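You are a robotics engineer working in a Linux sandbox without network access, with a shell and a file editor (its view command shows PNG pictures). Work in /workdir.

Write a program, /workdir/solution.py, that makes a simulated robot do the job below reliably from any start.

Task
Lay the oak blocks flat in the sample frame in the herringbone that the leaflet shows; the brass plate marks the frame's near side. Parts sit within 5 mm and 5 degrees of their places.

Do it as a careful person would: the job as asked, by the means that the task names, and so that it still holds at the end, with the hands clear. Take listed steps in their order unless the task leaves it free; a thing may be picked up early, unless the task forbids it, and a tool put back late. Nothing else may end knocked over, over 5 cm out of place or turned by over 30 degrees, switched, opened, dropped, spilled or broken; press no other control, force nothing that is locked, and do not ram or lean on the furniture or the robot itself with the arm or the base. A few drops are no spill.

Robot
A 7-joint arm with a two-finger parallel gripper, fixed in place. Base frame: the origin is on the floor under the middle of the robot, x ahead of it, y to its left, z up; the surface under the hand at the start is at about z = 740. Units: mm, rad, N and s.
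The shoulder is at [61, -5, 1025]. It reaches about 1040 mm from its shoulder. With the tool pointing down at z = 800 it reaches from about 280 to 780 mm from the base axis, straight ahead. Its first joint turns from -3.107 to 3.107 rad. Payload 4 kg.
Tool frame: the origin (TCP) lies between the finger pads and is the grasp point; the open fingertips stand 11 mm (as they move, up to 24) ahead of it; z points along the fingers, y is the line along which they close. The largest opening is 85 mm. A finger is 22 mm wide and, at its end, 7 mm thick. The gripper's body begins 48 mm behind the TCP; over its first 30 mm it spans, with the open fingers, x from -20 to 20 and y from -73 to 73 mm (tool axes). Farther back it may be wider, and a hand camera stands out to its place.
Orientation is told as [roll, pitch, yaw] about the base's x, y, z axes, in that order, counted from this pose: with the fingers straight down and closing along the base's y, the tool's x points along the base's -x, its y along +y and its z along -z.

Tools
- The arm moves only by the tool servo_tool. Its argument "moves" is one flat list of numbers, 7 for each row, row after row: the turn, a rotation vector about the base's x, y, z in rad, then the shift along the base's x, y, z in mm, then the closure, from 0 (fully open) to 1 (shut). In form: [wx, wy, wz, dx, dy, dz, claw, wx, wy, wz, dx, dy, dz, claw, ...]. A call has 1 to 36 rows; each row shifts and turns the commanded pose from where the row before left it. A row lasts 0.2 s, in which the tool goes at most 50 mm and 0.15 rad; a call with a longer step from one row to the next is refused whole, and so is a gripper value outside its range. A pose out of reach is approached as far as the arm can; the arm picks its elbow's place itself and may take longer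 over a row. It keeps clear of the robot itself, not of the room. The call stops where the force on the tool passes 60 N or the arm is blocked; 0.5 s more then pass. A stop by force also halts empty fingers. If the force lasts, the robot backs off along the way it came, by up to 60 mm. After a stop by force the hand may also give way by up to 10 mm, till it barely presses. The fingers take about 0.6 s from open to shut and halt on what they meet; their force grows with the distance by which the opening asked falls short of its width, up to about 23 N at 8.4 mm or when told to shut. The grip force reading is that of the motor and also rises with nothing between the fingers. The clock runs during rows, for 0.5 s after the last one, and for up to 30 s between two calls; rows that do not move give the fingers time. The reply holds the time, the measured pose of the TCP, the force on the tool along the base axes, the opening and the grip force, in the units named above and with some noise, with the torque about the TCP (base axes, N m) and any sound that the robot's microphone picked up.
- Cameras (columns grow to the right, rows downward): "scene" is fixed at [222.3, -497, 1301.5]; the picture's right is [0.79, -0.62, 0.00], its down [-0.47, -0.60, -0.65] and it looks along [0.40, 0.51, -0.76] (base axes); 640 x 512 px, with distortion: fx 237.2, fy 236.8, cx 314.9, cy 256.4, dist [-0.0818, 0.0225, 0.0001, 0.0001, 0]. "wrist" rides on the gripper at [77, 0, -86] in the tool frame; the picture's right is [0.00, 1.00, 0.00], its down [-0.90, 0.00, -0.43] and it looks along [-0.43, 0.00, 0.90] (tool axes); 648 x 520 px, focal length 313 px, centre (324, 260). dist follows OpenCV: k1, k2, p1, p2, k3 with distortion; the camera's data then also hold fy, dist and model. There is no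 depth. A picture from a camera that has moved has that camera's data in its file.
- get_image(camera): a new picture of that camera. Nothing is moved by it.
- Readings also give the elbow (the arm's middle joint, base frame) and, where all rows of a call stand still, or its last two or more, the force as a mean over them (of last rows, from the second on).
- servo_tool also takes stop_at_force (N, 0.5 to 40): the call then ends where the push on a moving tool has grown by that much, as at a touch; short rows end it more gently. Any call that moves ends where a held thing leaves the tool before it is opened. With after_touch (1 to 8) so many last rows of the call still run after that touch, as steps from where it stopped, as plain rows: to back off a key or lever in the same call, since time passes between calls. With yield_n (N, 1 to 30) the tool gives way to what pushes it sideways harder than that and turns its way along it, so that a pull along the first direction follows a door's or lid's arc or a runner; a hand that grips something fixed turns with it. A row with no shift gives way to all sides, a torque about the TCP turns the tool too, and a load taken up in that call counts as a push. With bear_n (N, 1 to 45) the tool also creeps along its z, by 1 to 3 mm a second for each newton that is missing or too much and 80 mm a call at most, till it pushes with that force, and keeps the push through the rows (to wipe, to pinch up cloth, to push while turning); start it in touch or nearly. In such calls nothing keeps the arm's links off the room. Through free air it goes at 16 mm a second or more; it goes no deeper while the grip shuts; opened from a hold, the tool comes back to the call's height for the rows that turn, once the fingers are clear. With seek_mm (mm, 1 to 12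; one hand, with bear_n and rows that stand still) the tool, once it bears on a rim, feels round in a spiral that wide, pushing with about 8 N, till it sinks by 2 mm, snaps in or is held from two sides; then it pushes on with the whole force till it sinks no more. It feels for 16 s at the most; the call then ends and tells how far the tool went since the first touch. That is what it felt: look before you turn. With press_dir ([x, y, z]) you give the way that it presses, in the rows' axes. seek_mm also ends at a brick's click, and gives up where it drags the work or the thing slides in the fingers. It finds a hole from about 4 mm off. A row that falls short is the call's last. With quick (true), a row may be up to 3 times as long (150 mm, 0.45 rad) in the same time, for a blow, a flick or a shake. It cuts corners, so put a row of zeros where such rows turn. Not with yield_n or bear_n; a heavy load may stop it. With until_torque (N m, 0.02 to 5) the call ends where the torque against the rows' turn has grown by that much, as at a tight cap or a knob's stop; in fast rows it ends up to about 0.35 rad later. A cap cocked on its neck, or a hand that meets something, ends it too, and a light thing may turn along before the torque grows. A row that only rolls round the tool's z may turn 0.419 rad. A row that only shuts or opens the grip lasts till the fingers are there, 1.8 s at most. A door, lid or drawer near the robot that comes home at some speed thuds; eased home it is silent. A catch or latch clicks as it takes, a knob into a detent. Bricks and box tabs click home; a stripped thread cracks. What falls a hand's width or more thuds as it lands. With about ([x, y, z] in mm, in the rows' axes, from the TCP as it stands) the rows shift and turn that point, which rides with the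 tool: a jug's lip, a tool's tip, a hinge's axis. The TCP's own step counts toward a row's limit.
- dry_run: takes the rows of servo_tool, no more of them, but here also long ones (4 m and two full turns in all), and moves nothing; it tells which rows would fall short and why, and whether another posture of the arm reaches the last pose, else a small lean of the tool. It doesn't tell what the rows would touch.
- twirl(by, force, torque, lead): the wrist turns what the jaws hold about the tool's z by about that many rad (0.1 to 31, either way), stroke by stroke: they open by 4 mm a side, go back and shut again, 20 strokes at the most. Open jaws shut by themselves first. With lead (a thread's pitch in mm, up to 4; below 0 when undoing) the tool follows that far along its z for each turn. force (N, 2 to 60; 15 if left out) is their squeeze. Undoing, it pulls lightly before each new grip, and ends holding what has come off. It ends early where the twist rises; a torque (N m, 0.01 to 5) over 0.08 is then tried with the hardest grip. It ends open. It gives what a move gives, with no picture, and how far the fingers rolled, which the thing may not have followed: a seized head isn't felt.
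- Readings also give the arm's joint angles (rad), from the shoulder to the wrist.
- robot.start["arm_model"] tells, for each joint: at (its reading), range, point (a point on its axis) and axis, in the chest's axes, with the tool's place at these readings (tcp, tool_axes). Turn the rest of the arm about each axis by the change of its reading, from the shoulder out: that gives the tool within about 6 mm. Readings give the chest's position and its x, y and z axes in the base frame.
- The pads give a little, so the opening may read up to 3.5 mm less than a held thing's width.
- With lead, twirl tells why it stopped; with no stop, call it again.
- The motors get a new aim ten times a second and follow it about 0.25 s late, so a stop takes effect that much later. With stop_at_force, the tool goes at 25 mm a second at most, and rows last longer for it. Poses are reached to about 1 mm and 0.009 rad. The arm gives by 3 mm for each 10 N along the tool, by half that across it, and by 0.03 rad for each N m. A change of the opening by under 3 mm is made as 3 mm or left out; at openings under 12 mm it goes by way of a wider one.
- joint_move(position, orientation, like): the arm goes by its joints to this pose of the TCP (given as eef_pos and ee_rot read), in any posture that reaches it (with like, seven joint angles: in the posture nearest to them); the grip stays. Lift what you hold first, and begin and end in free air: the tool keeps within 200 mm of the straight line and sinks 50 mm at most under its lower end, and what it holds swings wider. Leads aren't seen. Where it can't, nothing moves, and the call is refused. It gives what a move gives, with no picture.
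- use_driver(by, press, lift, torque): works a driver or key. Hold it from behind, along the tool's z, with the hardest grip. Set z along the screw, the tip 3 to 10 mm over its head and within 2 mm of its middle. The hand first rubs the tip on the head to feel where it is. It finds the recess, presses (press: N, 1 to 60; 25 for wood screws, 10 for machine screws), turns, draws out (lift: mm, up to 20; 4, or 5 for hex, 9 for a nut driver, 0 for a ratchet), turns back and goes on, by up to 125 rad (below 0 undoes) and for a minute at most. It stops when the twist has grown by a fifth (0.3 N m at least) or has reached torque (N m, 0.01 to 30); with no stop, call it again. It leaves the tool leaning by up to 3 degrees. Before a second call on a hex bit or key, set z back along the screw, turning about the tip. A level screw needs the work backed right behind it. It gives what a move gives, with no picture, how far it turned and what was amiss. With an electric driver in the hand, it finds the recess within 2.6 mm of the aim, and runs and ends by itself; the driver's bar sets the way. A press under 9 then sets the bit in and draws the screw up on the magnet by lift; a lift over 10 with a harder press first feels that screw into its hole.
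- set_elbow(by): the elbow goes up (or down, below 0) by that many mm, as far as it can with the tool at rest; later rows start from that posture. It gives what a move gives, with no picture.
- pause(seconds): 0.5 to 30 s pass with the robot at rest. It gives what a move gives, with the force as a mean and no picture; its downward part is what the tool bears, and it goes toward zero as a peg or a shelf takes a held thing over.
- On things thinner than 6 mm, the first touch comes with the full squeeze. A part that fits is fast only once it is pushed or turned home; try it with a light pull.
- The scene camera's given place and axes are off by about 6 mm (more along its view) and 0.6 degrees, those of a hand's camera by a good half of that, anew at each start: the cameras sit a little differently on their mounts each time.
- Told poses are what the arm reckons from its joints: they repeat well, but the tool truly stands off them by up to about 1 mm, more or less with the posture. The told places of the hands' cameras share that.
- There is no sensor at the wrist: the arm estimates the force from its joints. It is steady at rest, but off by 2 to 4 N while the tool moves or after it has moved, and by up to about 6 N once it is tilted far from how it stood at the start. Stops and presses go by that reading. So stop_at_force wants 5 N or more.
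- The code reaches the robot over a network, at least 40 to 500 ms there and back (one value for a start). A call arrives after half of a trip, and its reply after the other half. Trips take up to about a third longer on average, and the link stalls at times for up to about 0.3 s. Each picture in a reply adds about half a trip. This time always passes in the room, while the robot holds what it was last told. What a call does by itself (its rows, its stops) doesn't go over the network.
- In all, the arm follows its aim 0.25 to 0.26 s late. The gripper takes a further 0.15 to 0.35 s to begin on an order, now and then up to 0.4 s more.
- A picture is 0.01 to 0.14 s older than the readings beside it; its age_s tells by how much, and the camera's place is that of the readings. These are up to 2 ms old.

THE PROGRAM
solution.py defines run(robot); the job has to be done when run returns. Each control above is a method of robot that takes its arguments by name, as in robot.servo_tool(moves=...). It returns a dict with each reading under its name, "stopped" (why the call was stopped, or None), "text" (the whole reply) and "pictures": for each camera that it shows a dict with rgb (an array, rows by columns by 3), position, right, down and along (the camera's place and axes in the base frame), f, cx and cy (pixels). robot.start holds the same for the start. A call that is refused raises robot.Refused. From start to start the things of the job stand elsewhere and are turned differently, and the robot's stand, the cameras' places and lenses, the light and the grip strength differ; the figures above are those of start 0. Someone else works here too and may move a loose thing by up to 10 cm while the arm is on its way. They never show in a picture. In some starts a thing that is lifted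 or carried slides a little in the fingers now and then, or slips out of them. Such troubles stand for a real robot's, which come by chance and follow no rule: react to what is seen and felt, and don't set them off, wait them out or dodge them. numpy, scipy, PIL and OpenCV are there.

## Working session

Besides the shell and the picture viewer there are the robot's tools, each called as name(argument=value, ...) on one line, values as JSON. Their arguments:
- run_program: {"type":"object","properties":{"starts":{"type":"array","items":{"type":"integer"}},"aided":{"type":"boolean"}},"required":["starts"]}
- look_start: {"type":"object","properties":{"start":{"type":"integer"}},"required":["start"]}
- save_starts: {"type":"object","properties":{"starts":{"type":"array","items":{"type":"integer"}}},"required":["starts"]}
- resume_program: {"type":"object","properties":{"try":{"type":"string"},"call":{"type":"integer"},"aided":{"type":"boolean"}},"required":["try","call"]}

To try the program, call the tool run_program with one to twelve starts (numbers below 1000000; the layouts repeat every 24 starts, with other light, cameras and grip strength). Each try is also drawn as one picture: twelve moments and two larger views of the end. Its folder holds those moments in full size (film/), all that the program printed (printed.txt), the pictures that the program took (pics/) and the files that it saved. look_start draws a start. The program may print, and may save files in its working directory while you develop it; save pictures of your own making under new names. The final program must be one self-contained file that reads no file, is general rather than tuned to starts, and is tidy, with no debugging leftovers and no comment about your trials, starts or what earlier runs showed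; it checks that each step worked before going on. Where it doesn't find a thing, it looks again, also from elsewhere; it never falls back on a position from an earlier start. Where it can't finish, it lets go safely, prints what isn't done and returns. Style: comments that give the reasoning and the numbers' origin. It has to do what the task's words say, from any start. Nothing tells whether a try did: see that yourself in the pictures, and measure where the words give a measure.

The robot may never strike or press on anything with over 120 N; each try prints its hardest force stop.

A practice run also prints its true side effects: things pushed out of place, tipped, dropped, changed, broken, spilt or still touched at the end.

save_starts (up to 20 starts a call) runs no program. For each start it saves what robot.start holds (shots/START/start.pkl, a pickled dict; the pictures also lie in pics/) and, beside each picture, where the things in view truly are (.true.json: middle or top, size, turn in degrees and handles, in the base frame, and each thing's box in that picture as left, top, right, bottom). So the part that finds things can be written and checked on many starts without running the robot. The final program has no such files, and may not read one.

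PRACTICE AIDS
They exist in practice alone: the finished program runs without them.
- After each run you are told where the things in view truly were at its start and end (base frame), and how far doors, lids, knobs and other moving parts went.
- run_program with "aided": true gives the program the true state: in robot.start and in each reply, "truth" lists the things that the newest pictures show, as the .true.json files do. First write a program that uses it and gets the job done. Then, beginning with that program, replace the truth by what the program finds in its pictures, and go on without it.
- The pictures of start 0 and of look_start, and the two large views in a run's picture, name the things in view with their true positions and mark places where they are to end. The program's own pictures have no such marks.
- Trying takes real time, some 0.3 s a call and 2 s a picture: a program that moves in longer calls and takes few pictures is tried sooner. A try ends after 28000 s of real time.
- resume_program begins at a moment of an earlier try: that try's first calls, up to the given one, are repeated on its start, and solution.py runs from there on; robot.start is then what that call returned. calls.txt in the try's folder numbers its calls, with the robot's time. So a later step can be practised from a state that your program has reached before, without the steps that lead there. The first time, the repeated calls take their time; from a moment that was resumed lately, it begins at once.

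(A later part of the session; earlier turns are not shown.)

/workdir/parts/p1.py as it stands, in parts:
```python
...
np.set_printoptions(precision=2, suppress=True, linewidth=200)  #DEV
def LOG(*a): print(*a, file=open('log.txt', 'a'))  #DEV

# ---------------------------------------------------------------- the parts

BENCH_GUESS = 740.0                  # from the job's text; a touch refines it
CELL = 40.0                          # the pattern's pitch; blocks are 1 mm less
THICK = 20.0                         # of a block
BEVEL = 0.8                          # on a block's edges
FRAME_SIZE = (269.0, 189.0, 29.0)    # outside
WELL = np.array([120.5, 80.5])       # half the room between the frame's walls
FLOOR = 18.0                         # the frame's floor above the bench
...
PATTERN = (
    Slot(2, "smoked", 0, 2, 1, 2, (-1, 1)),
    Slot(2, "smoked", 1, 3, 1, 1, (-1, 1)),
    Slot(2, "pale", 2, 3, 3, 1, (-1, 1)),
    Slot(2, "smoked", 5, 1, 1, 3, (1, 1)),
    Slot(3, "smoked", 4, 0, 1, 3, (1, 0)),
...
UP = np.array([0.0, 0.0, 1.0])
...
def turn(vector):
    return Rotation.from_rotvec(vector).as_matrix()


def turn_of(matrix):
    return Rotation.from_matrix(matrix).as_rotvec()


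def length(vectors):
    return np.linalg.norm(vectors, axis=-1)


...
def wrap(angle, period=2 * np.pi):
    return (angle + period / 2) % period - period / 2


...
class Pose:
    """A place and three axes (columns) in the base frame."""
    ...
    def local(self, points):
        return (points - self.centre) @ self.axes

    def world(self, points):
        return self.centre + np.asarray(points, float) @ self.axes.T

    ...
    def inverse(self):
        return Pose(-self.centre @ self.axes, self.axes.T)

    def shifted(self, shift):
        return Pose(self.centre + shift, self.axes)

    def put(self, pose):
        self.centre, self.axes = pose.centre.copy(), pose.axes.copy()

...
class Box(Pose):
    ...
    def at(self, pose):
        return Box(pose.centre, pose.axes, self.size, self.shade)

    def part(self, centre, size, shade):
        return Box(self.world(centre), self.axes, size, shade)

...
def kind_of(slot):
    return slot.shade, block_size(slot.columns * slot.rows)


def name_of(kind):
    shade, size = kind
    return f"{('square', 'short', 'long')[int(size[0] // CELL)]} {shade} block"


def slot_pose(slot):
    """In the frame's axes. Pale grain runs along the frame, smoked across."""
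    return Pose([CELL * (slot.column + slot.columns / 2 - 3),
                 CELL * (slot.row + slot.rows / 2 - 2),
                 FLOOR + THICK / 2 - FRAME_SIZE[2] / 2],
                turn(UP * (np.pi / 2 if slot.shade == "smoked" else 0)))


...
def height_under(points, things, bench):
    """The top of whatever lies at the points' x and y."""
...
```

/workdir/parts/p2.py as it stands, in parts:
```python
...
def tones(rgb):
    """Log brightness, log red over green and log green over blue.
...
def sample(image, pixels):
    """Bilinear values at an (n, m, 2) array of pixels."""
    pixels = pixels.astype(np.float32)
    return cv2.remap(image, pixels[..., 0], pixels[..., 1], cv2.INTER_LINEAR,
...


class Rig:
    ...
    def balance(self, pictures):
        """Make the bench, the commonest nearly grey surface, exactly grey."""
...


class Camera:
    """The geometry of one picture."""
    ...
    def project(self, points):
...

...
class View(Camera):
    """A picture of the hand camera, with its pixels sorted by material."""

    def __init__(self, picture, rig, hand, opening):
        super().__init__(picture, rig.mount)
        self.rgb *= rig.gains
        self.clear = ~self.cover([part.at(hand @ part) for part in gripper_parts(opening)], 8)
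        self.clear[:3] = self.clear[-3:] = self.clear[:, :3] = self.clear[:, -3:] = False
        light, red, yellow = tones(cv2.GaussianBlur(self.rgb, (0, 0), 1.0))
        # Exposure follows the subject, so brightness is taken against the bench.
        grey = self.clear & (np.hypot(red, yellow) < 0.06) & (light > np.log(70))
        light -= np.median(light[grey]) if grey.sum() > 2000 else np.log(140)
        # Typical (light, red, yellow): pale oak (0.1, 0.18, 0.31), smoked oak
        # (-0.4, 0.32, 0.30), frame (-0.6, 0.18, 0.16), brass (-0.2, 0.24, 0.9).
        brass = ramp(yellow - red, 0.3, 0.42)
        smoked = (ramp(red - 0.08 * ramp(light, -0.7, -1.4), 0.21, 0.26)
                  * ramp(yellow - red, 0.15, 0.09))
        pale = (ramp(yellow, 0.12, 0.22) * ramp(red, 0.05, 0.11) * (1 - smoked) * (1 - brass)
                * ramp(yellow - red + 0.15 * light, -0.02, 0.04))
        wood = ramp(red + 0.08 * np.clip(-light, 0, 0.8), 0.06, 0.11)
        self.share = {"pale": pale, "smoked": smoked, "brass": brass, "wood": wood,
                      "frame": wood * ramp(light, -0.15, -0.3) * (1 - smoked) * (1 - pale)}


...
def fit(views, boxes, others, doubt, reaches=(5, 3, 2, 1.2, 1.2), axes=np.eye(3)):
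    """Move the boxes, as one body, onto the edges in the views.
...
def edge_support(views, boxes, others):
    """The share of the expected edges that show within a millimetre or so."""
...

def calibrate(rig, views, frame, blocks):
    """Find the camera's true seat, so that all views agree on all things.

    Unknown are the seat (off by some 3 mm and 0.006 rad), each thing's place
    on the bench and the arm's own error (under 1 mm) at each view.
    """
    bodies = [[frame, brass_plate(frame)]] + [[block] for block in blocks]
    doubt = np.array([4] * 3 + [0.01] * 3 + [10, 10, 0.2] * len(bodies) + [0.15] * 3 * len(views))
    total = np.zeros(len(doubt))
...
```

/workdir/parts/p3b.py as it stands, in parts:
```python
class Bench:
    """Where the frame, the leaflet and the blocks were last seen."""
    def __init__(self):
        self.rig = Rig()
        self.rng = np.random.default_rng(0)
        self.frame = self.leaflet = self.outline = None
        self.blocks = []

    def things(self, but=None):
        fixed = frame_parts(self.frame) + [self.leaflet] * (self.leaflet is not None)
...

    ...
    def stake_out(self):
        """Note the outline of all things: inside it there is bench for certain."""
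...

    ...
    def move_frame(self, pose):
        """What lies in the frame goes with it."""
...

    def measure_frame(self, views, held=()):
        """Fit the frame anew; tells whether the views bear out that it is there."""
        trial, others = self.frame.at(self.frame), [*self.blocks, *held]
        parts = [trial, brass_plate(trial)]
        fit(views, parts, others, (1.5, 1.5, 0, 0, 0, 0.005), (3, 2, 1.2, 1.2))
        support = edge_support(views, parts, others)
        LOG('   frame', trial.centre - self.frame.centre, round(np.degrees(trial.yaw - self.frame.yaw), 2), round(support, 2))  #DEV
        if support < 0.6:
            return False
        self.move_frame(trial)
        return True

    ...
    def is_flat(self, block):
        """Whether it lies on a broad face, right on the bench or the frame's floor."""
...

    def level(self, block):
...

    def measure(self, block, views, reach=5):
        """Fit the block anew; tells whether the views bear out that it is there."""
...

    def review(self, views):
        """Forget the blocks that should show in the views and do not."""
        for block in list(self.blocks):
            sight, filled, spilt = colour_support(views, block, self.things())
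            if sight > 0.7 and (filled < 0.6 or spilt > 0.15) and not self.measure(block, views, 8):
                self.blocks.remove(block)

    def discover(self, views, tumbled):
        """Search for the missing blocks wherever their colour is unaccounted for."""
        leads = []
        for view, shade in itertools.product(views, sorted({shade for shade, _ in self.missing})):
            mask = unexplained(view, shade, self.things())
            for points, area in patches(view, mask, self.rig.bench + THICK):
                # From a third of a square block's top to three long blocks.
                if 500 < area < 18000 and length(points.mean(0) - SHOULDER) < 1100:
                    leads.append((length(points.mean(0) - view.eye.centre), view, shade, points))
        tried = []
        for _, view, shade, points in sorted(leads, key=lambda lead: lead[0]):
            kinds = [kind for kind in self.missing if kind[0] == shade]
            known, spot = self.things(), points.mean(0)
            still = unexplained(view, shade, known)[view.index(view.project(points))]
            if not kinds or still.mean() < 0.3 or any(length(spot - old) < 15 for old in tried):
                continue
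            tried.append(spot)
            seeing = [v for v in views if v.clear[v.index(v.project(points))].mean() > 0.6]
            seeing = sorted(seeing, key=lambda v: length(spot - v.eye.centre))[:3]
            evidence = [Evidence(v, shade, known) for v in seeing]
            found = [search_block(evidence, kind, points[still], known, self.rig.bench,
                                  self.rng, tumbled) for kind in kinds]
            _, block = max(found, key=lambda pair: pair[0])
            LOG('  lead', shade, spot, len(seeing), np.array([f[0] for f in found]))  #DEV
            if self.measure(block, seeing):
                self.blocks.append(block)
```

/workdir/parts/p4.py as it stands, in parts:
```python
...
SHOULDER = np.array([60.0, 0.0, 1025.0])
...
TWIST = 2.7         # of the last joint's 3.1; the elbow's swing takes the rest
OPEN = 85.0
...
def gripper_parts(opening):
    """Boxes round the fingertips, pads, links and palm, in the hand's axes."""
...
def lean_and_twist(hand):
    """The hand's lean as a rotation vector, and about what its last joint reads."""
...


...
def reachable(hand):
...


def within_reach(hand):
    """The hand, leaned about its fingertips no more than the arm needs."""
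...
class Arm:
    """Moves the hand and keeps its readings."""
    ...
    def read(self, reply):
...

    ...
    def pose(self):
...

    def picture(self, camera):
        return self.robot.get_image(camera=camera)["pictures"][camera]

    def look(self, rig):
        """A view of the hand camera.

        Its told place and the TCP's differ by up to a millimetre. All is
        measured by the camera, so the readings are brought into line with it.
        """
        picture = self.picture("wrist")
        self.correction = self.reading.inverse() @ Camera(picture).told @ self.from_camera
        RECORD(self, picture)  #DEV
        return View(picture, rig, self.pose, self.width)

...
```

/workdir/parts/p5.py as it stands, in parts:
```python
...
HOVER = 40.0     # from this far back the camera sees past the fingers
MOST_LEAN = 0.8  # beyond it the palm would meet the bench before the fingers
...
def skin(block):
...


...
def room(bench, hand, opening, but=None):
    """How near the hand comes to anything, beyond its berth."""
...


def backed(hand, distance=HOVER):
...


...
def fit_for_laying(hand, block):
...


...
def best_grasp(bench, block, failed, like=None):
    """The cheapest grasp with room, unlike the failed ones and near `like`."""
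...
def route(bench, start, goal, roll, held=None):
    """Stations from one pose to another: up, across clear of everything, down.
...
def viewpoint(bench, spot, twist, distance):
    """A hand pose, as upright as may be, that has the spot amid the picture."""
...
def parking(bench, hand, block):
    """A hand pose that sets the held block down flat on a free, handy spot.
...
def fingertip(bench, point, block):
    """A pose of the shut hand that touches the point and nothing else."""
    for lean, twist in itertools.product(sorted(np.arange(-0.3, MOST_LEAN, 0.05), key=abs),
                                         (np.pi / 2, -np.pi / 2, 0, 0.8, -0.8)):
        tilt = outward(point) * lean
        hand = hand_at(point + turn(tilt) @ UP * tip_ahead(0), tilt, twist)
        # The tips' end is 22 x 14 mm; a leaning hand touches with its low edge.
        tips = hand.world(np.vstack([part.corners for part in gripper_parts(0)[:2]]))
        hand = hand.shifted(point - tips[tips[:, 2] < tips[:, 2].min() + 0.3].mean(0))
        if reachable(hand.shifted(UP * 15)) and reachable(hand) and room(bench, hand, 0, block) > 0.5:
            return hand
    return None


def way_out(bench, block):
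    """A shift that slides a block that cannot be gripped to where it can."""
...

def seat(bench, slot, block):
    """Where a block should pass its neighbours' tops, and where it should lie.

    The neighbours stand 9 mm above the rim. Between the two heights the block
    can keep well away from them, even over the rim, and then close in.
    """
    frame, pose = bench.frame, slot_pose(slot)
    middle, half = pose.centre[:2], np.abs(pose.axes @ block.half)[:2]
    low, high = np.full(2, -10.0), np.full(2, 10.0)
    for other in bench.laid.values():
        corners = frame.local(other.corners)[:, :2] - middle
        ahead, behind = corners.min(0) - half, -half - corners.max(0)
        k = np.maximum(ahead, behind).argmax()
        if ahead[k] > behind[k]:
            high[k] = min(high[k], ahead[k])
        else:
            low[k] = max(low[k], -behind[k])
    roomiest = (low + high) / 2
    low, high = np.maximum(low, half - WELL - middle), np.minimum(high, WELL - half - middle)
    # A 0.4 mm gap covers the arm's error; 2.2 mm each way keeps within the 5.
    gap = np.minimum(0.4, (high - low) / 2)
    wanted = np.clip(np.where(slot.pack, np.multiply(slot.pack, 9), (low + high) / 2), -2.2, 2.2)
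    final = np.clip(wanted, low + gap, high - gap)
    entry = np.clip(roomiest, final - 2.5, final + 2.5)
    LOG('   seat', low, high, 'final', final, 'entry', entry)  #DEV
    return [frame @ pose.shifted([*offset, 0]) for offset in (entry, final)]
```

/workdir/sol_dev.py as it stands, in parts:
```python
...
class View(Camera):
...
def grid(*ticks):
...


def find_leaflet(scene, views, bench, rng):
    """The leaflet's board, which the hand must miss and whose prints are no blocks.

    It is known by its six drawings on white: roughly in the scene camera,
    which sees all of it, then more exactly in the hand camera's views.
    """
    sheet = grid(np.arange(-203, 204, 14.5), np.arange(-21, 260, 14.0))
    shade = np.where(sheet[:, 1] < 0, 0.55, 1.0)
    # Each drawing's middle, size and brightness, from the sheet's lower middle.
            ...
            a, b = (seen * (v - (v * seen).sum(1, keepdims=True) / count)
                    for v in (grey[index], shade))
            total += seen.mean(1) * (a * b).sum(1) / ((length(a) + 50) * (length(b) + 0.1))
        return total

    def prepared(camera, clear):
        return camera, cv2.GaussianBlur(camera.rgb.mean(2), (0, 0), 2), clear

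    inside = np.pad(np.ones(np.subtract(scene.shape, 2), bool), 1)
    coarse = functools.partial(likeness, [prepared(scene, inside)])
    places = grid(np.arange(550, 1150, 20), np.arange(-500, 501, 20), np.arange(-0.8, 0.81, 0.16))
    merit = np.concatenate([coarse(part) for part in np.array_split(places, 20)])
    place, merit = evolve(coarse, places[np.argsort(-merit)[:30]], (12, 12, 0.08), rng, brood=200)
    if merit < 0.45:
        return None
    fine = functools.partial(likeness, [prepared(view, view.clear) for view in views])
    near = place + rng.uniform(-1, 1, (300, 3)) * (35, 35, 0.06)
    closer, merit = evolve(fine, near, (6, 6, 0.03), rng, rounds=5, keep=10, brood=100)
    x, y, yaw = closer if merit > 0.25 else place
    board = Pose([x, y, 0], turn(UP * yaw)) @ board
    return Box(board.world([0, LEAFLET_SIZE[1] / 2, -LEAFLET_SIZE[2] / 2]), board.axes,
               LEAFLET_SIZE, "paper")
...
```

```bash
cd /workdir && python - <<'EOF'
s=open('/workdir/parts/p3b.py').read()
s=s.replace('''    def measure_frame(self, views, held=()):''','''    def measure_frame(self, views):''').replace("trial, others = self.frame.at(self.frame), [*self.blocks, *held]","trial, others = self.frame.at(self.frame), self.blocks")
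s=s.replace('''        self.blocks = []
''','''        self.blocks = []
        self.last_seen = []     # places of lost blocks, not yet searched
''',1)
s=s.replace('''                self.blocks.remove(block)
''','''                self.forget(block)

    def forget(self, block):
        LOG('   forget', name_of(block.kind), block.centre)  #DEV
        self.blocks.remove(block)
        self.last_seen.append(np.r_[block.centre[:2], self.rig.bench + THICK])
''')
open('/workdir/parts/p3b.py','w').write(s)
s=open('/workdir/parts/p4.py').read()
s=s.replace('''    def look(self, rig):
        """A view of the hand camera.
''','''    def look(self):
        """A picture of the hand camera, with the hand's pose and opening.
''').replace("Its told place and the TCP's differ by up to a millimetre. All is\n        measured","The camera's told place and the TCP's differ by up to a millimetre. All\n        is measured").replace("return View(picture, rig, self.pose, self.width)","return picture, self.pose, self.width")
open('/workdir/parts/p4.py','w').write(s)
s=open('/workdir/parts/p2.py').read()
s=s.replace("def __init__(self, picture, rig, hand, opening):","def __init__(self, rig, picture, hand, opening):").replace("gripper_parts(opening)], 8)","gripper_parts(opening)], 7)")
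s=s.replace('''def calibrate(''','''def turn_to_grain(view, block):
    """Let a square block's x run along its grain, as the longer blocks' does."""
    ticks = np.arange(-14, 15.0)
    top = block.world(grid(ticks, ticks, [np.sign(block.axes[2, 2]) * THICK / 2]))
    light = tones(sample(view.rgb, view.project(top).reshape(len(ticks), -1, 2)))[0]
    along, across = (np.diff(light.mean(1 - k)).std() for k in (0, 1))
    if along > across:
        block.axes = block.axes @ turn(UP * np.pi / 2)


def calibrate(''')
open('/workdir/parts/p2.py','w').write(s)
s=open('/workdir/parts/p1.py').read()
s=s.replace("def LOG(*a): print(*a, file=open('log.txt', 'a'))  #DEV\n","""def LOG(*a): print(*a, file=open('log.txt', 'a'))  #DEV
import pickle, copy, time  #DEV
DATA, JOB = [], []  #DEV
def RECORD(arm, pic):  #DEV
    b = JOB[0].bench; P = lambda p: p and (p.centre.copy(), p.axes.copy(), getattr(p, 'size', 0), getattr(p, 'shade', 0))  #DEV
    DATA.append(dict(pic={k: v for k, v in pic.items() if k != 'rgb'}, hand=P(arm.pose), width=arm.width, frame=P(b.frame), leaflet=P(b.leaflet), blocks=[P(x) for x in b.blocks], mount=P(b.rig.mount), gains=b.rig.gains, bench=b.rig.bench, outline=b.outline))  #DEV
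    LOG('      look', len(DATA) - 1, 'cpu', round(time.process_time())); DATA[-1]['n'] = arm.count; pickle.dump(DATA, open('data.pkl', 'wb'))  #DEV
""")
open('/workdir/parts/p1.py','w').write(s)
s=open('/workdir/parts/p4.py').read()
s=s.replace('''    def picture(self, camera):
''','''    def picture(self, camera):
        self.count = getattr(self, 'count', 0) + 1  #DEV
''')
open('/workdir/parts/p4.py','w').write(s)
EOF
cat > parts/p6.py <<'EOF'
# ------------------------------------------------------------------ the job

TOUCH = 7.0     # the arm's force estimate wanders by up to 4 N while it moves


class Mishap(Exception):
    """A step's check has failed; the next step is chosen from what is seen."""


class Job:
    def __init__(self, robot):
        self.arm, self.bench = Arm(robot), Bench()
        self.held = None        # the block in the fingers
        self.grip = None        # its pose in the hand's axes
        self.failed = []        # hand poses at which gripping has failed
        self.tries = Counter()  # how often each remedy has been used
        JOB[:] = [self]  #DEV

    # -- moving

    def move(self, *stations, **manner):
        """As the arm's move, keeping track of a held block."""
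        arrived = self.arm.move(*stations, **manner)
        if self.held:
            self.held.put(self.arm.pose @ self.grip)
            if self.arm.width < self.held.size[np.abs(self.grip.axes[1]).argmax()] - 5:
                self.lose(self.held, "has slipped out of the fingers")
        return arrived

    def travel(self, goal, opening=None):
        stations = [goal]
        if self.bench.frame:
            stations = route(self.bench, self.arm.pose, goal, self.arm.roll, self.held)
        if not self.move(*stations, opening=0 if self.held else opening,
                         step=30 if self.held else 45):
            raise Mishap("the hand was held up on its way")

    def feel_to(self, *stations):
        """Move gently till there or a touch; gives the way that was left."""
        self.move(*stations, step=3, touch=TOUCH)
        return length(self.arm.pose.centre - stations[-1].centre)

    def withdraw(self):
        """Let go, by 3 mm a side so as to stir nothing, and back away."""
        self.held = None
        if self.arm.opening == 0 and self.arm.width > 10:
            self.move(opening=self.arm.width + 6)
        self.move(within_reach(backed(self.arm.pose, 15)), step=8)
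        self.move(within_reach(backed(self.arm.pose, HOVER - 15)), opening=70)

    def lose(self, block, how):
        self.bench.forget(block)
        self.withdraw()
        raise Mishap(f"a {name_of(block.kind)} {how}")

    # -- looking

    def look(self):
        return View(self.bench.rig, *self.arm.look())

    def check(self, block, reach=5):
        """Measure the block from where the hand is."""
        view = self.look()
        if not self.bench.measure(block, [view], reach):
            self.lose(block, "does not show where it should be")
        self.bench.review([view])
        return view

    def inspect(self, spot, distance=130):
        """Views of one spot from three sides."""
        views = []
        for twist in np.copysign(1.9, self.arm.roll) * np.array([1, 0, -1]):
            hand = viewpoint(self.bench, spot, twist, distance)
            if hand:
                self.travel(hand, OPEN)
                views.append(self.look())
        return views

    def survey(self):
        """Views that span the bench; each new survey takes them from elsewhere."""
        bench, side = self.bench, -np.copysign(1, self.arm.roll)
        ahead = (540, 450, 600)[self.tries["survey"] % 3]
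        self.tries["survey"] += 1
        sights, scenes = [], []
        for way, out in ((side, 1), (side, 0.4), (side, 0), (-side, 0), (-side, 0.4), (-side, 1)):
            axes = turn(UP * way * np.pi / 2) @ turn([0, -0.3 * out, 0])
            self.travel(Pose([ahead, way * out * 200, bench.rig.bench + 340], axes), OPEN)
            sights.append(self.arm.look())
            # From one end of its sweep or the other the arm leaves the leaflet in sight.
            if out == 1 and not bench.leaflet:
                scenes.append(Camera(self.arm.picture("scene")))
        bench.rig.balance([picture for picture, _, _ in sights])
        views = [View(bench.rig, *sight) for sight in sights]
        if scenes:
            bench.leaflet = find_leaflet(scenes, views, bench.rig.bench, bench.rng)
        return views

    def find_frame(self):
        """Find the frame afresh, from above and then from near; gives the views."""
        bench, views = self.bench, self.survey()
        frame = find_frame(views, [bench.leaflet] if bench.leaflet else [], bench.rig.bench, bench.rng)
        if not frame:
            raise Mishap("the frame is not in sight")
        if bench.frame:
            bench.move_frame(frame)
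        bench.frame = frame
        bench.stake_out()
        views += self.inspect(frame.centre, 115)
        calibrate(bench.rig, views, frame, [])
        return views

    def set_up(self):
        """Find everything, and tie the camera to the fingertips by a touch."""
        bench, views = self.bench, self.find_frame()
        bench.discover(views, tumbled=False)
        bench.stake_out()
        spot = np.r_[bench.frame.centre[:2],
                     height_under(bench.frame.centre, bench.things(), bench.rig.bench)]
        rise = self.touch(spot, None)
        bench.rig.bench += rise
        for thing in [bench.frame, *bench.blocks]:
            thing.centre[2] += rise
        calibrate(bench.rig, views, bench.frame, [b for b in bench.blocks if bench.is_flat(b)])
        LOG('setup', bench.rig.bench, bench.rig.mount.centre, bench.frame.centre, np.degrees(bench.frame.yaw), bench.leaflet and bench.leaflet.centre, bench.missing)  #DEV
        self.withdraw()

    def search(self):
        """Look for missing blocks where they were lost, or else everywhere."""
        bench = self.bench
        LOG('search', bench.missing, bench.last_seen)  #DEV
        views = self.inspect(bench.last_seen.pop()) if bench.last_seen else self.find_frame()
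        bench.review(views)
        bench.discover(views, tumbled=True)
        if not bench.missing:
            bench.last_seen.clear()

    def confirm(self):
        """Measure all that lies in the frame once more, from three sides."""
        bench, laid = self.bench, self.bench.laid
        LOG('confirm')  #DEV
        views = self.inspect(bench.frame.centre)
        if not bench.measure_frame(views):
            views = self.find_frame()[-3:]
        for block in laid.values():
            if not bench.measure(block, views, 2):
                bench.forget(block)
        for slot, block in laid.items(): LOG('  end', bench.frame.local(block.centre) - slot_pose(slot).centre)  #DEV
        return bench.laid == laid

    # -- handling

    def touch(self, point, block):
        """Set the shut fingers on the point; gives how much higher it was felt."""
        hand = fingertip(self.bench, point, block)
        if not hand:
            raise Mishap("there is no room for the fingertips")
        self.travel(hand.shifted(UP * 15), 0)
        if self.move(hand.shifted(-UP * 15), step=1.5, touch=TOUCH):
            raise Mishap("the fingertips have met nothing")
        return self.arm.pose.centre[2] - hand.centre[2]

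    def slide(self, block, shift):
        """Press on a block's top, draw it along and press it down where it gets to."""
        LOG('slide', name_of(block.kind), block.centre, shift)  #DEV
        top = np.r_[block.centre[:2], height_under(block.centre, [block], 0.0)]
        if abs(self.touch(top, block)) < 6:
            # The arm gives 3 mm for 10 N, so 2 mm deeper presses with some 6 N.
            pressed = self.arm.pose.shifted(-UP * 2)
            self.move(pressed, within_reach(pressed.shifted(shift)), step=5)
            if not self.bench.is_flat(block):
                self.move(self.arm.pose.shifted(-UP * THICK), step=2, touch=2 * TOUCH)
            block.centre += shift
        self.withdraw()
        views = self.inspect(block.centre)
        if not views or not self.bench.measure(block, views, 8):
            self.bench.forget(block)
            self.bench.discover(views, tumbled=True)

    def take(self, block, grasp):
        LOG('take', name_of(block.kind), block.centre, 'cost', round(grasp.cost), 'tilt', round(grasp.hand.tilt, 2))  #DEV
        bench, missing = self.bench, self.bench.missing
        self.travel(within_reach(backed(grasp.hand)), grasp.width + 25)
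        view = self.check(block)
        if block.size[0] < CELL and block.tilt < MOST_LEAN:
            turn_to_grain(view, block)
        grasp = best_grasp(bench, block, self.failed, like=grasp.hand)
        if not grasp or bench.missing != missing:
            raise Mishap("things lie otherwise than before")
        if length(turn_of(grasp.hand.axes @ self.arm.pose.axes.T)) > 0.3:
            self.travel(within_reach(backed(grasp.hand)))
        self.move(within_reach(backed(grasp.hand, 22)), opening=grasp.opening, step=10)
        self.failed.append(grasp.hand)
        if self.feel_to(grasp.hand) > 2.5:
            self.lose(block, "could not be got between the fingers")
        self.move(opening=0)
        # Still lying at a known height, the block is measured best just now.
        if abs(self.arm.width - grasp.width) > 4 or not bench.measure(block, [self.look()], 3):
            self.lose(block, "is not in the fingers as meant")
        self.failed.pop()
        self.held, self.grip = block, self.arm.pose.inverse() @ block
        LOG('   grip', self.grip.centre, np.degrees(self.grip.tilt).round(1), np.degrees(wrap(self.grip.yaw, np.pi / 2)).round(1))  #DEV

    def measure_held(self, view):
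        """The pads hold it sideways; it can only sink or nod between them."""
        block, hand = self.held, self.arm.pose
        block.put(hand @ self.grip)
        for doubt, reaches in (((0.15, 0.2, 1.5, 0.005, 0.03, 0.005), (3, 2, 1.2, 1.2)),
                               ((5, 0.5, 4, 0.02, 0.2, 0.02), (8, 5, 5, 3, 2, 1.2))):
            fit([view], [block], [], doubt, reaches, hand.axes)
            self.grip = hand.inverse() @ block
            LOG('   held', self.grip.centre, np.degrees(self.grip.tilt).round(1), np.degrees(wrap(self.grip.yaw, np.pi / 2)).round(1), round(edge_support([view], [block], []), 2))  #DEV
            if edge_support([view], [block], []) > 0.8:
                return True
        return edge_support([view], [block], []) > 0.6

    def lay(self, slot):
        LOG('lay', slot)  #DEV
        bench, block = self.bench, self.held

        def holding(place, height, flip):
            return within_reach((place @ flip).shifted(UP * height) @ self.grip.inverse())

        def effort(flip):
            hand = holding(bench.frame @ slot_pose(slot), THICK, flip)
            twist = lean_and_twist(hand)[1]
            return (abs(twist - self.arm.roll) + 100 * max(0, abs(twist) - TWIST + 0.1)
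                    + 10 * max(0, -room(bench, hand, CELL, block)))

        upright = np.sign(self.grip.axes[2, 2])
        flip = min((Pose(np.zeros(3), np.diag([end, end * upright, upright])) for end in (1, -1)),
                   key=effort)
        self.travel(holding(bench.frame @ slot_pose(slot), THICK + 9, flip))
        self.tries["lay"] += 1
        view, laid = self.look(), bench.laid
        if not bench.measure_frame([view]):
            self.find_frame()
            raise Mishap("the frame does not show where it was")
        if not self.measure_held(view):
            raise Mishap("the block does not show clearly in the fingers")
        bench.review([view], but=block)
        if bench.laid != laid:
            raise Mishap("a laid block is out of place")
        entry, final = seat(bench, slot, block, 0.4 * self.tries["lay"])
        # Where a finger stands over a neighbour, it stops 1 mm short of it. By
        # then the block is two thirds in, and it slides down the rest.
        tips = np.vstack([part.corners for width in (CELL, CELL + 6) for part in gripper_parts(width)[:2]])
        tips = holding(final, 0, flip).world(tips)
        short = (height_under(tips, bench.things(block), bench.rig.bench) - tips[:, 2]).max() + 1
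        rim = FRAME_SIZE[2] - FLOOR + 2
        # Each stage starts from the measured pose, and so mends the last one's error.
        self.move(holding(entry, THICK + 3, flip), step=4)
        for place, height in ((entry, rim + 1), (final, rim), (final, max(short, 0.3))):
            if self.feel_to(holding(place, height, flip)) > 2.2:
                self.move(holding(place, THICK + 9, flip), step=5)
                raise Mishap("the block has met something on its way in")
        self.withdraw()
        block.put(final @ flip)
        bench.level(block)
        self.check(block, 2)
        LOG('   laid', bench.frame.local(block.centre) - slot_pose(slot).centre, np.degrees(wrap(block.yaw - bench.frame.yaw, np.pi / 2)).round(1))  #DEV

    def park(self):
        """Set the held block down on the bench, to take it again better."""
        block = self.held
        hand = parking(self.bench, self.arm.pose, block)
        LOG('park', hand and hand.centre)  #DEV
        if not hand:
            raise Mishap("there is no free spot on the bench")
        goal = hand @ self.grip
        self.travel(within_reach(hand.shifted(UP * 25)))
        self.measure_held(self.look())
        self.feel_to(within_reach(goal @ self.grip.inverse()))
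        self.withdraw()
        self.check(block)

    # -- deciding

    def fetch(self, blocks):
        """Take the handiest of the blocks, or slide one to where it can be taken."""
        choices = [(best_grasp(self.bench, block, self.failed), block) for block in blocks]
        choices = [(grasp, block) for grasp, block in choices if grasp]
        if choices:
            grasp, block = min(choices, key=lambda choice: choice[0].cost
                               + 0.1 * length(choice[1].centre - self.bench.frame.centre))
            self.tries["lay"] = 0
            self.take(block, grasp)
            return
        block = min(blocks, key=lambda block: length(block.centre - SHOULDER))
        shift = way_out(self.bench, block)
        if shift is None:
            self.lose(block, "can be neither gripped nor slid")
        self.slide(block, shift)

    def step(self):
        """Do what is most needed now; tells whether all that can be done is done."""
        bench = self.bench
        laid = bench.laid
        loose = [block for block in bench.blocks if block not in laid.values()]
        empty = [slot for slot in PATTERN if slot not in laid
                 and any(block.kind == kind_of(slot) for block in loose)]
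        strays = [block for block in loose if block is not self.held
                  and (np.abs(bench.frame.local(skin(block))[:, :2]) < WELL + 8).all(1).any()]
        if self.held:
            if (empty and self.held.kind == kind_of(empty[0]) and self.tries["lay"] < 3
                    and fit_for_laying(self.arm.pose, self.held) and not strays and not bench.last_seen):
                self.lay(empty[0])
            else:
                self.park()
        elif bench.missing and (bench.last_seen or self.tries["survey"] < 6):
            self.search()
        elif strays:
            self.fetch([max(strays, key=lambda block: block.centre[2])])
        elif empty:
            self.fetch([block for block in loose if block.kind == kind_of(empty[0])])
        else:
            return self.confirm()
        return False

    def work(self):
        ready = False
        # Two steps lay a block; the rest of the 120 are for putting things right.
        for _ in range(120):
            try:
                if not ready:
                    self.set_up()
                    ready = True
                elif self.step():
                    return
            except (Mishap, self.arm.robot.Refused) as mishap:
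                print(f"Looking again: {mishap}.")
                LOG('MISHAP', mishap)  #DEV
                if not ready and self.tries["survey"] >= 3:
                    return

    def finish(self):
        """End with empty fingers, well above the bench, and tell what is left."""
        try:
            if self.held:
                self.park()
        except (Mishap, self.arm.robot.Refused):
            if self.held:
                self.arm.move(within_reach(self.arm.pose.shifted(-UP * 150)), step=3, touch=TOUCH)
                self.withdraw()
        rise = self.bench.rig.bench + 200 - self.arm.pose.centre[2]
        self.arm.move(within_reach(self.arm.pose.shifted(UP * max(rise, 0))))
        laid = self.bench.laid if self.bench.frame else {}
        for slot in PATTERN:
            if slot not in laid:
                print(f"Not done: the {name_of(kind_of(slot))} of step {slot.step} "
                      f"at column {slot.column + 1}, row {slot.row + 1}.")
        print(f"{len(laid)} of {len(PATTERN)} blocks lie in their places.")


def run(robot):
    job = Job(robot)
    try:
        job.work()
    finally:
        job.finish()
EOF
python - <<'EOF'
s=open('/workdir/parts/p5.py').read()
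s=s.replace("def seat(bench, slot, block):","def seat(bench, slot, block, gap):").replace('''    # A 0.4 mm gap covers the arm's error; 2.2 mm each way keeps within the 5.
    gap = np.minimum(0.4, (high - low) / 2)
''','''    gap = np.minimum(gap, (high - low) / 2)
    # Packing by 2.2 mm each way at most keeps well within the job's 5 mm.
''')
open('/workdir/parts/p5.py','w').write(s)
s=open('/workdir/parts/p3b.py').read()
s=s.replace('''    def review(self, views):''','''    def review(self, views, but=None):''').replace("        for block in list(self.blocks):\n","        for block in [block for block in self.blocks if block is not but]:\n")
s=s.replace('''                self.blocks.append(block)
''','''                self.blocks.append(block)
        if not self.missing:
            self.last_seen.clear()
''')
open('/workdir/parts/p3b.py','w').write(s)
s=open('/workdir/parts/p6.py').read()
s=s.replace('''        if not bench.missing:
            bench.last_seen.clear()
''','')
open('/workdir/parts/p6.py','w').write(s)
s=open('/workdir/parts/p3.py').read()
s=s.replace("def find_leaflet(scene, views","def find_leaflet(scenes, views").replace("np.subtract(scene.shape, 2)","np.subtract(scenes[0].shape, 2)").replace("[prepared(scene, inside)])","[prepared(scene, inside) for scene in scenes])").replace("if merit < 0.45:","LOG('leaflet', place, merit)  #DEV\n    if merit < 0.35 * len(scenes):")
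open('/workdir/parts/p3.py','w').write(s)
EOF
cat > mk.sh <<'EOF'
#!/bin/bash
cd /workdir
cat parts/p1.py parts/p2.py parts/p3.py parts/p3b.py parts/p4.py parts/p5.py parts/p6.py > sol_dev.py
if [ "$1" = final ]; then grep -v '#DEV' sol_dev.py > solution.py; else cp sol_dev.py solution.py; fi
python -c "import solution" && wc -l solution.py
EOF
chmod +x mk.sh; ./mk.sh
```

```text
1676 solution.py
```

run_program(starts=[2])

```text
start 2: the program ran to its end; ended at 106 s after 58 calls; force stops 0; side effects: none; picture: runs/011_start2/film.png
truly, at the start (base frame, mm): sample frame middle [424.0, -9.0, 755.0], turned 17.0 degrees; short smoked oak block middle [544.0, -254.0, 750.0], turned 177.0 degrees; square smoked oak block middle [661.0, -343.0, 750.0], turned -22.0 degrees; long pale oak block middle [537.0, 398.0, 750.0], turned 158.0 degrees; long smoked oak block middle [535.0, 258.0, 750.0], turned -1.0 degrees; long pale oak block middle [443.0, -253.0, 750.0], turned 83.0 degrees; long smoked oak block middle [565.0, -432.0, 750.0], turned 54.0 degrees; long pale oak block middle [442.0, 188.0, 750.0], turned -173.0 degrees; short smoked oak block middle [405.0, 323.0, 750.0], turned 93.0 degrees; short pale oak block middle [645.0, -203.0, 750.0], turned -27.0 degrees; square smoked oak block middle [684.0, -43.0, 750.0], turned -71.0 degrees; square pale oak block middle [685.0, 300.0, 750.0], turned 49.0 degrees
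truly, at the end (base frame, mm): sample frame middle [424.0, -9.0, 755.0], turned 17.0 degrees; short smoked oak block middle [544.0, -254.0, 750.0], turned 177.0 degrees; square smoked oak block middle [661.0, -343.0, 750.0], turned -22.0 degrees; long pale oak block middle [537.0, 398.0, 750.0], turned 158.0 degrees; long smoked oak block middle [535.0, 258.0, 750.0], turned -1.0 degrees; long pale oak block middle [443.0, -253.0, 750.0], turned 83.0 degrees; long smoked oak block middle [565.0, -432.0, 750.0], turned 54.0 degrees; long pale oak block middle [442.0, 188.0, 750.0], turned -173.0 degrees; short smoked oak block middle [405.0, 323.0, 750.0], turned 93.0 degrees; short pale oak block middle [645.0, -203.0, 750.0], turned -27.0 degrees; square smoked oak block middle [684.0, -43.0, 750.0], turned -71.0 degrees; square pale oak block middle [685.0, 300.0, 750.0], turned 49.0 degrees
Looking again: there is no room for the fingertips.
Looking again: there is no room for the fingertips.
Looking again: there is no room for the fingertips.
Not done: the short smoked block of step 2 at column 1, row 3.
Not done: the square smoked block of step 2 at column 2, row 4.
Not done: the long pale block of step 2 at column 3, row 4.
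Not done: the long smoked block of step 2 at column 6, row 2.
Not done: the long smoked block of step 3 at column 5, row 1.
Not done: the long pale block of step 3 at column 2, row 3.
Not done: the short smoked block of step 3 at column 4, row 1.
Not done: the long pale block of step 3 at column 1, row 2.
Not done: the square smoked block of step 4 at column 3, row 1.
Not done: the short pale block of step 4 at column 1, row 1.
Not done: the square pale block of step 4 at column 6, row 1.
0 of 11 blocks lie in their places.
```

```bash
cd /workdir && python - <<'EOF'
s=open('/workdir/parts/p5.py').read()
s=s.replace("if reachable(hand.shifted(UP * 15)) and reachable(hand) and room(bench, hand, 0, block) > 0.5:","if (reachable(hand) and reachable(hand.shifted(UP * 15))\n                and room(bench, hand.shifted(UP * 2), 0, block) > 0.5):")
open('/workdir/parts/p5.py','w').write(s)
EOF
./mk.sh; head -60 runs/011_start2/log.txt | cut -c1-170; ls runs/011_start2 runs/011_start2/pics | head -20
```

```text
1677 solution.py
      mv 3.7 13 [ 540.1 -200.1 1079.8] err [ 0.1 -0.1 -0.2] [ 0.    1.91 -5.79] F [-0.4, 0.5, 0.0] w 85.3 q7 1.834 
      look 0 cpu 0
      mv 5.7 4 [ 540.32  -79.12 1080.26] err [0.32 0.88 0.26] [ 0.15 -3.97  4.27] F [1.1, -0.5, 0.6] w 85.3 q7 1.7 
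      look 1 cpu 0
      mv 7.3 3 [ 539.68   -0.01 1079.72] err [-0.32 -0.01 -0.28] [-5.48  1.86  1.86] F [0.4, -0.7, -0.3] w 85.3 q7 1.613 
      look 2 cpu 0
      mv 13.1 24 [ 538.37    1.94 1079.39] err [-1.63  1.94 -0.61] [-4.12 -5.8  -3.55] F [1.2, -0.8, 0.5] w 85.3 q7 -1.299 
      look 3 cpu 0
      mv 14.6 3 [ 540.27   80.49 1080.69] err [0.27 0.49 0.69] [-5.27  1.88  0.73] F [0.9, -0.8, -0.7] w 85.3 q7 -1.403 
      look 4 cpu 0
      mv 16.6 4 [ 539.92  199.79 1079.42] err [-0.08 -0.21 -0.58] [-0.67  3.72  2.72] F [0.8, -1.2, -0.7] w 85.3 q7 -1.539 
      look 5 cpu 0
leaflet [816.07  67.88  -0.16] 1.5258335580628262
      mv 22.5 10 [430.34  11.55 869.77] err [-0.65 -0.13  0.27] [ 7.94 -4.08  1.75] F [0.7, 0.7, -1.1] w 85.3 q7 -1.445 
      look 6 cpu 3
      mv 26.9 17 [404.79  -6.55 869.57] err [0.63 0.18 0.07] [ 3.2  -1.42 -1.51] F [2.3, 0.4, -0.4] w 85.3 q7 0.185 
      look 7 cpu 3
      mv 31.4 17 [432.   -24.08 869.08] err [ 1.75  2.08 -0.42] [ 1.99 -5.89  2.5 ] F [0.3, 0.0, 0.4] w 85.3 q7 1.84 
      look 8 cpu 3
  lead pale [ 448.24 -193.49  760.  ] 3 [9054.17 7911.26 5964.05]
   measure long pale block [ 442.25 -254.41  750.  ] 82.5 0.0 [0.94 0.   0.87]
  lead pale [436.3  174.86 760.  ] 3 [15667.5  10033.36  4803.16]
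   measure long pale block [440.82 186.97 750.  ] 7.2 0.0 [0.9  0.   0.96]
  lead smoked [672.94 -39.51 760.  ] 3 [4058.16 6747.23 1648.83]
   measure square smoked block [683.87 -42.96 750.  ] -160.9 0.0 [0.89 0.   0.95]
  lead pale [ 641.79 -200.67  760.  ] 3 [ 7625.99 12969.8   7144.42]
   measure short pale block [ 643.93 -203.18  750.  ] -27.1 0.0 [0.94 0.   0.91]
  lead smoked [ 543.75 -250.07  760.  ] 3 [11644.23  5692.37  5865.9 ]
   measure short smoked block [ 543.22 -254.14  750.  ] 177.2 0.0 [0.88 0.   1.  ]
  lead smoked [534.4  253.17 760.  ] 3 [11447.39  5583.96 17048.17]
   measure long smoked block [534.21 257.78 750.  ] -1.0 0.0 [0.87 0.   1.  ]
  lead pale [681.98 294.4  760.  ] 3 [ 403.88 6463.94]
   measure square pale block [685.11 299.   750.  ] 139.6 0.0 [0.9  0.   0.93]
  lead smoked [406.8 314.2 760. ] 3 [10621.62  6650.55  4973.44]
   measure short smoked block [404.06 322.59 750.  ] -87.5 0.0 [0.77 0.   1.  ]
  lead smoked [ 657.68 -338.88  760.  ] 3 [6128.47 1003.51]
   measure square smoked block [ 660.17 -343.71  750.  ] -21.8 0.0 [0.79 0.   1.  ]
  lead pale [537.73 390.82 760.  ] 3 [16484.87]
   measure long pale block [536.49 397.64 750.  ] 158.2 0.0 [0.88 0.   0.92]
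  lead smoked [ 566.56 -422.51  760.  ] 3 [15337.09]
   measure long smoked block [ 564.82 -432.61  750.  ] -125.7 0.0 [0.83 0.   1.  ]
MISHAP there is no room for the fingertips
      mv 42.5 10 [ 450.14 -199.76 1080.65] err [0.14 0.24 0.65] [ 5.69 -0.67 -2.31] F [0.5, 0.9, -0.5] w 85.3 q7 1.775 
      look 9 cpu 12
      mv 44.9 6 [ 449.49  -79.29 1079.79] err [-0.51  0.71 -0.21] [-8.17  3.15 -3.83] F [-0.4, 0.4, 0.4] w 85.3 q7 1.627 
      look 10 cpu 12
      mv 47.0 5 [ 450.24   -0.33 1079.75] err [ 0.24 -0.33 -0.25] [ 5.59 -2.28  1.05] F [0.2, -0.6, -0.1] w 85.3 q7 1.546 
      look 11 cpu 12
      mv 53.6 26 [ 449.13    1.41 1079.67] err [-0.87  1.41 -0.33] [ 2.27 -1.79  0.12] F [0.9, -0.3, -0.5] w 85.3 q7 -1.524 
      look 12 cpu 12
      mv 55.8 5 [ 449.34   80.07 1079.74] err [-0.66  0.07 -0.26] [-1.76 -3.35 -2.44] F [1.2, -0.7, -0.9] w 85.3 q7 -1.632 
      look 13 cpu 13
      mv 58.2 6 [ 450.2   200.25 1079.68] err [ 0.2   0.25 -0.32] [0.68 1.74 4.36] F [1.2, -1.5, -1.2] w 85.3 q7 -1.754 
      look 14 cpu 13
      mv 61.7 10 [429.05  10.47 870.48] err [-0.59  0.56  0.98] [-1.95  1.09 -0.77] F [1.2, -0.5, -1.5] w 85.3 q7 -1.778 
      look 15 cpu 13
      mv 66.4 17 [403.89  -8.22 868.42] err [ 1.17  0.14 -1.08] [-2.24 -0.88 -2.39] F [0.5, -0.8, -1.1] w 85.3 q7 -0.103 
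      look 16 cpu 14
      mv 71.0 17 [430.84 -25.69 869.72] err [2.12 2.24 0.22] [-2.19  1.32  2.31] F [0.2, 0.0, -0.7] w 85.3 q7 1.511 
      look 17 cpu 14
runs/011_start2:
calls.txt
data.pkl
film
film.png
log.txt
pics
printed.txt
solution.py

runs/011_start2/pics:
000_scene.json
000_scene.png
000_wrist.json
000_wrist.png
001_wrist.json
001_wrist.png
003_wrist.json
003_wrist.png
004_scene.json
```

run_program(starts=[2])

```text
start 2: the program ran to its end; ended at 2000 s after 832 calls; force stops 0; side effects: none; picture: runs/012_start2/film.png
truly, at the start (base frame, mm): sample frame middle [424.0, -9.0, 755.0], turned 17.0 degrees; short smoked oak block middle [544.0, -254.0, 750.0], turned 177.0 degrees; square smoked oak block middle [661.0, -343.0, 750.0], turned -22.0 degrees; long pale oak block middle [537.0, 398.0, 750.0], turned 158.0 degrees; long smoked oak block middle [535.0, 258.0, 750.0], turned -1.0 degrees; long pale oak block middle [443.0, -253.0, 750.0], turned 83.0 degrees; long smoked oak block middle [565.0, -432.0, 750.0], turned 54.0 degrees; long pale oak block middle [442.0, 188.0, 750.0], turned -173.0 degrees; short smoked oak block middle [405.0, 323.0, 750.0], turned 93.0 degrees; short pale oak block middle [645.0, -203.0, 750.0], turned -27.0 degrees; square smoked oak block middle [684.0, -43.0, 750.0], turned -71.0 degrees; square pale oak block middle [685.0, 300.0, 750.0], turned 49.0 degrees
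truly, at the end (base frame, mm): sample frame middle [422.0, -6.0, 755.0], turned 17.0 degrees; short smoked oak block middle [315.0, 3.0, 768.0], turned -74.0 degrees; square smoked oak block middle [367.0, -20.0, 768.0], turned 10.0 degrees; long pale oak block middle [537.0, 398.0, 750.0], turned 158.0 degrees; long smoked oak block middle [513.0, 42.0, 768.0], turned -73.0 degrees; long pale oak block middle [384.0, 102.0, 750.0], turned -164.0 degrees; long smoked oak block middle [484.0, -9.0, 768.0], turned 107.0 degrees; long pale oak block middle [425.0, 56.0, 768.0], turned -162.0 degrees; short smoked oak block middle [300.0, 72.0, 771.0], turned 115.0 degrees; short pale oak block middle [645.0, -203.0, 750.0], turned -27.0 degrees; square smoked oak block middle [459.0, 282.0, 750.0], turned 173.0 degrees; square pale oak block middle [685.0, 300.0, 750.0], turned 49.0 degrees
 way in.
Looking again: a square smoked block could not be got between the fingers.
Looking again: a square smoked block has slipped out of the fingers.
Looking again: the frame does not show where it was.
Looking again: a square smoked block has slipped out of the fingers.
Looking again: a square smoked block does not show where it should be.
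Looking again: a square smoked block has slipped out of the fingers.
Looking again: the frame does not show where it was.
Looking again: a square smoked block has slipped out of the fingers.
Looking again: the frame does not show where it was.
Looking again: a square smoked block has slipped out of the fingers.
Looking again: a square smoked block is not in the fingers as meant.
Looking again: a square smoked block has slipped out of the fingers.
Looking again: a square smoked block is not in the fingers as meant.
Looking again: a square smoked block is not in the fingers as meant.
Looking again: a short smoked block has slipped out of the fingers.
Looking again: a short smoked block does not show where it should be.
Looking again: the block has met something on its way in.
Looking again: the block has met something on its way in.
Looking again: the block has met something on its way in.
Looking again: the block has met something on its way in.
Looking again: the block has met something on its way in.
Looking again: the block has met something on its way in.
Looking again: a short smoked block has slipped out of the fingers.
Looking again: a square smoked block is not in the fingers as meant.
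Looking again: a square smoked block has slipped out of the fingers.
Looking again: a short smoked block does not show where it should be.
Looking again: there is no room for the fingertips.
Looking again: there is no room for the fingertips.
Looking again: there is no room for the fingertips.
Looking again: there is no room for the fingertips.
Not done: the short smoked block of step 2 at column 1, row 3.
Not done: the square smoked block of step 2 at column 2, row 4.
Not done: the long smoked block of step 2 at column 6, row 2.
Not done: the long pale block of step 3 at column 2, row 3.
Not done: the short smoked block of step 3 at column 4, row 1.
Not done: the long pale block of step 3 at column 1, row 2.
Not done: the square smoked block of step 4 at column 3, row 1.
Not done: the short pale block of step 4 at column 1, row 1.
Not done: the square pale block of step 4 at column 6, row 1.
2 of 11 blocks lie in their places.
```

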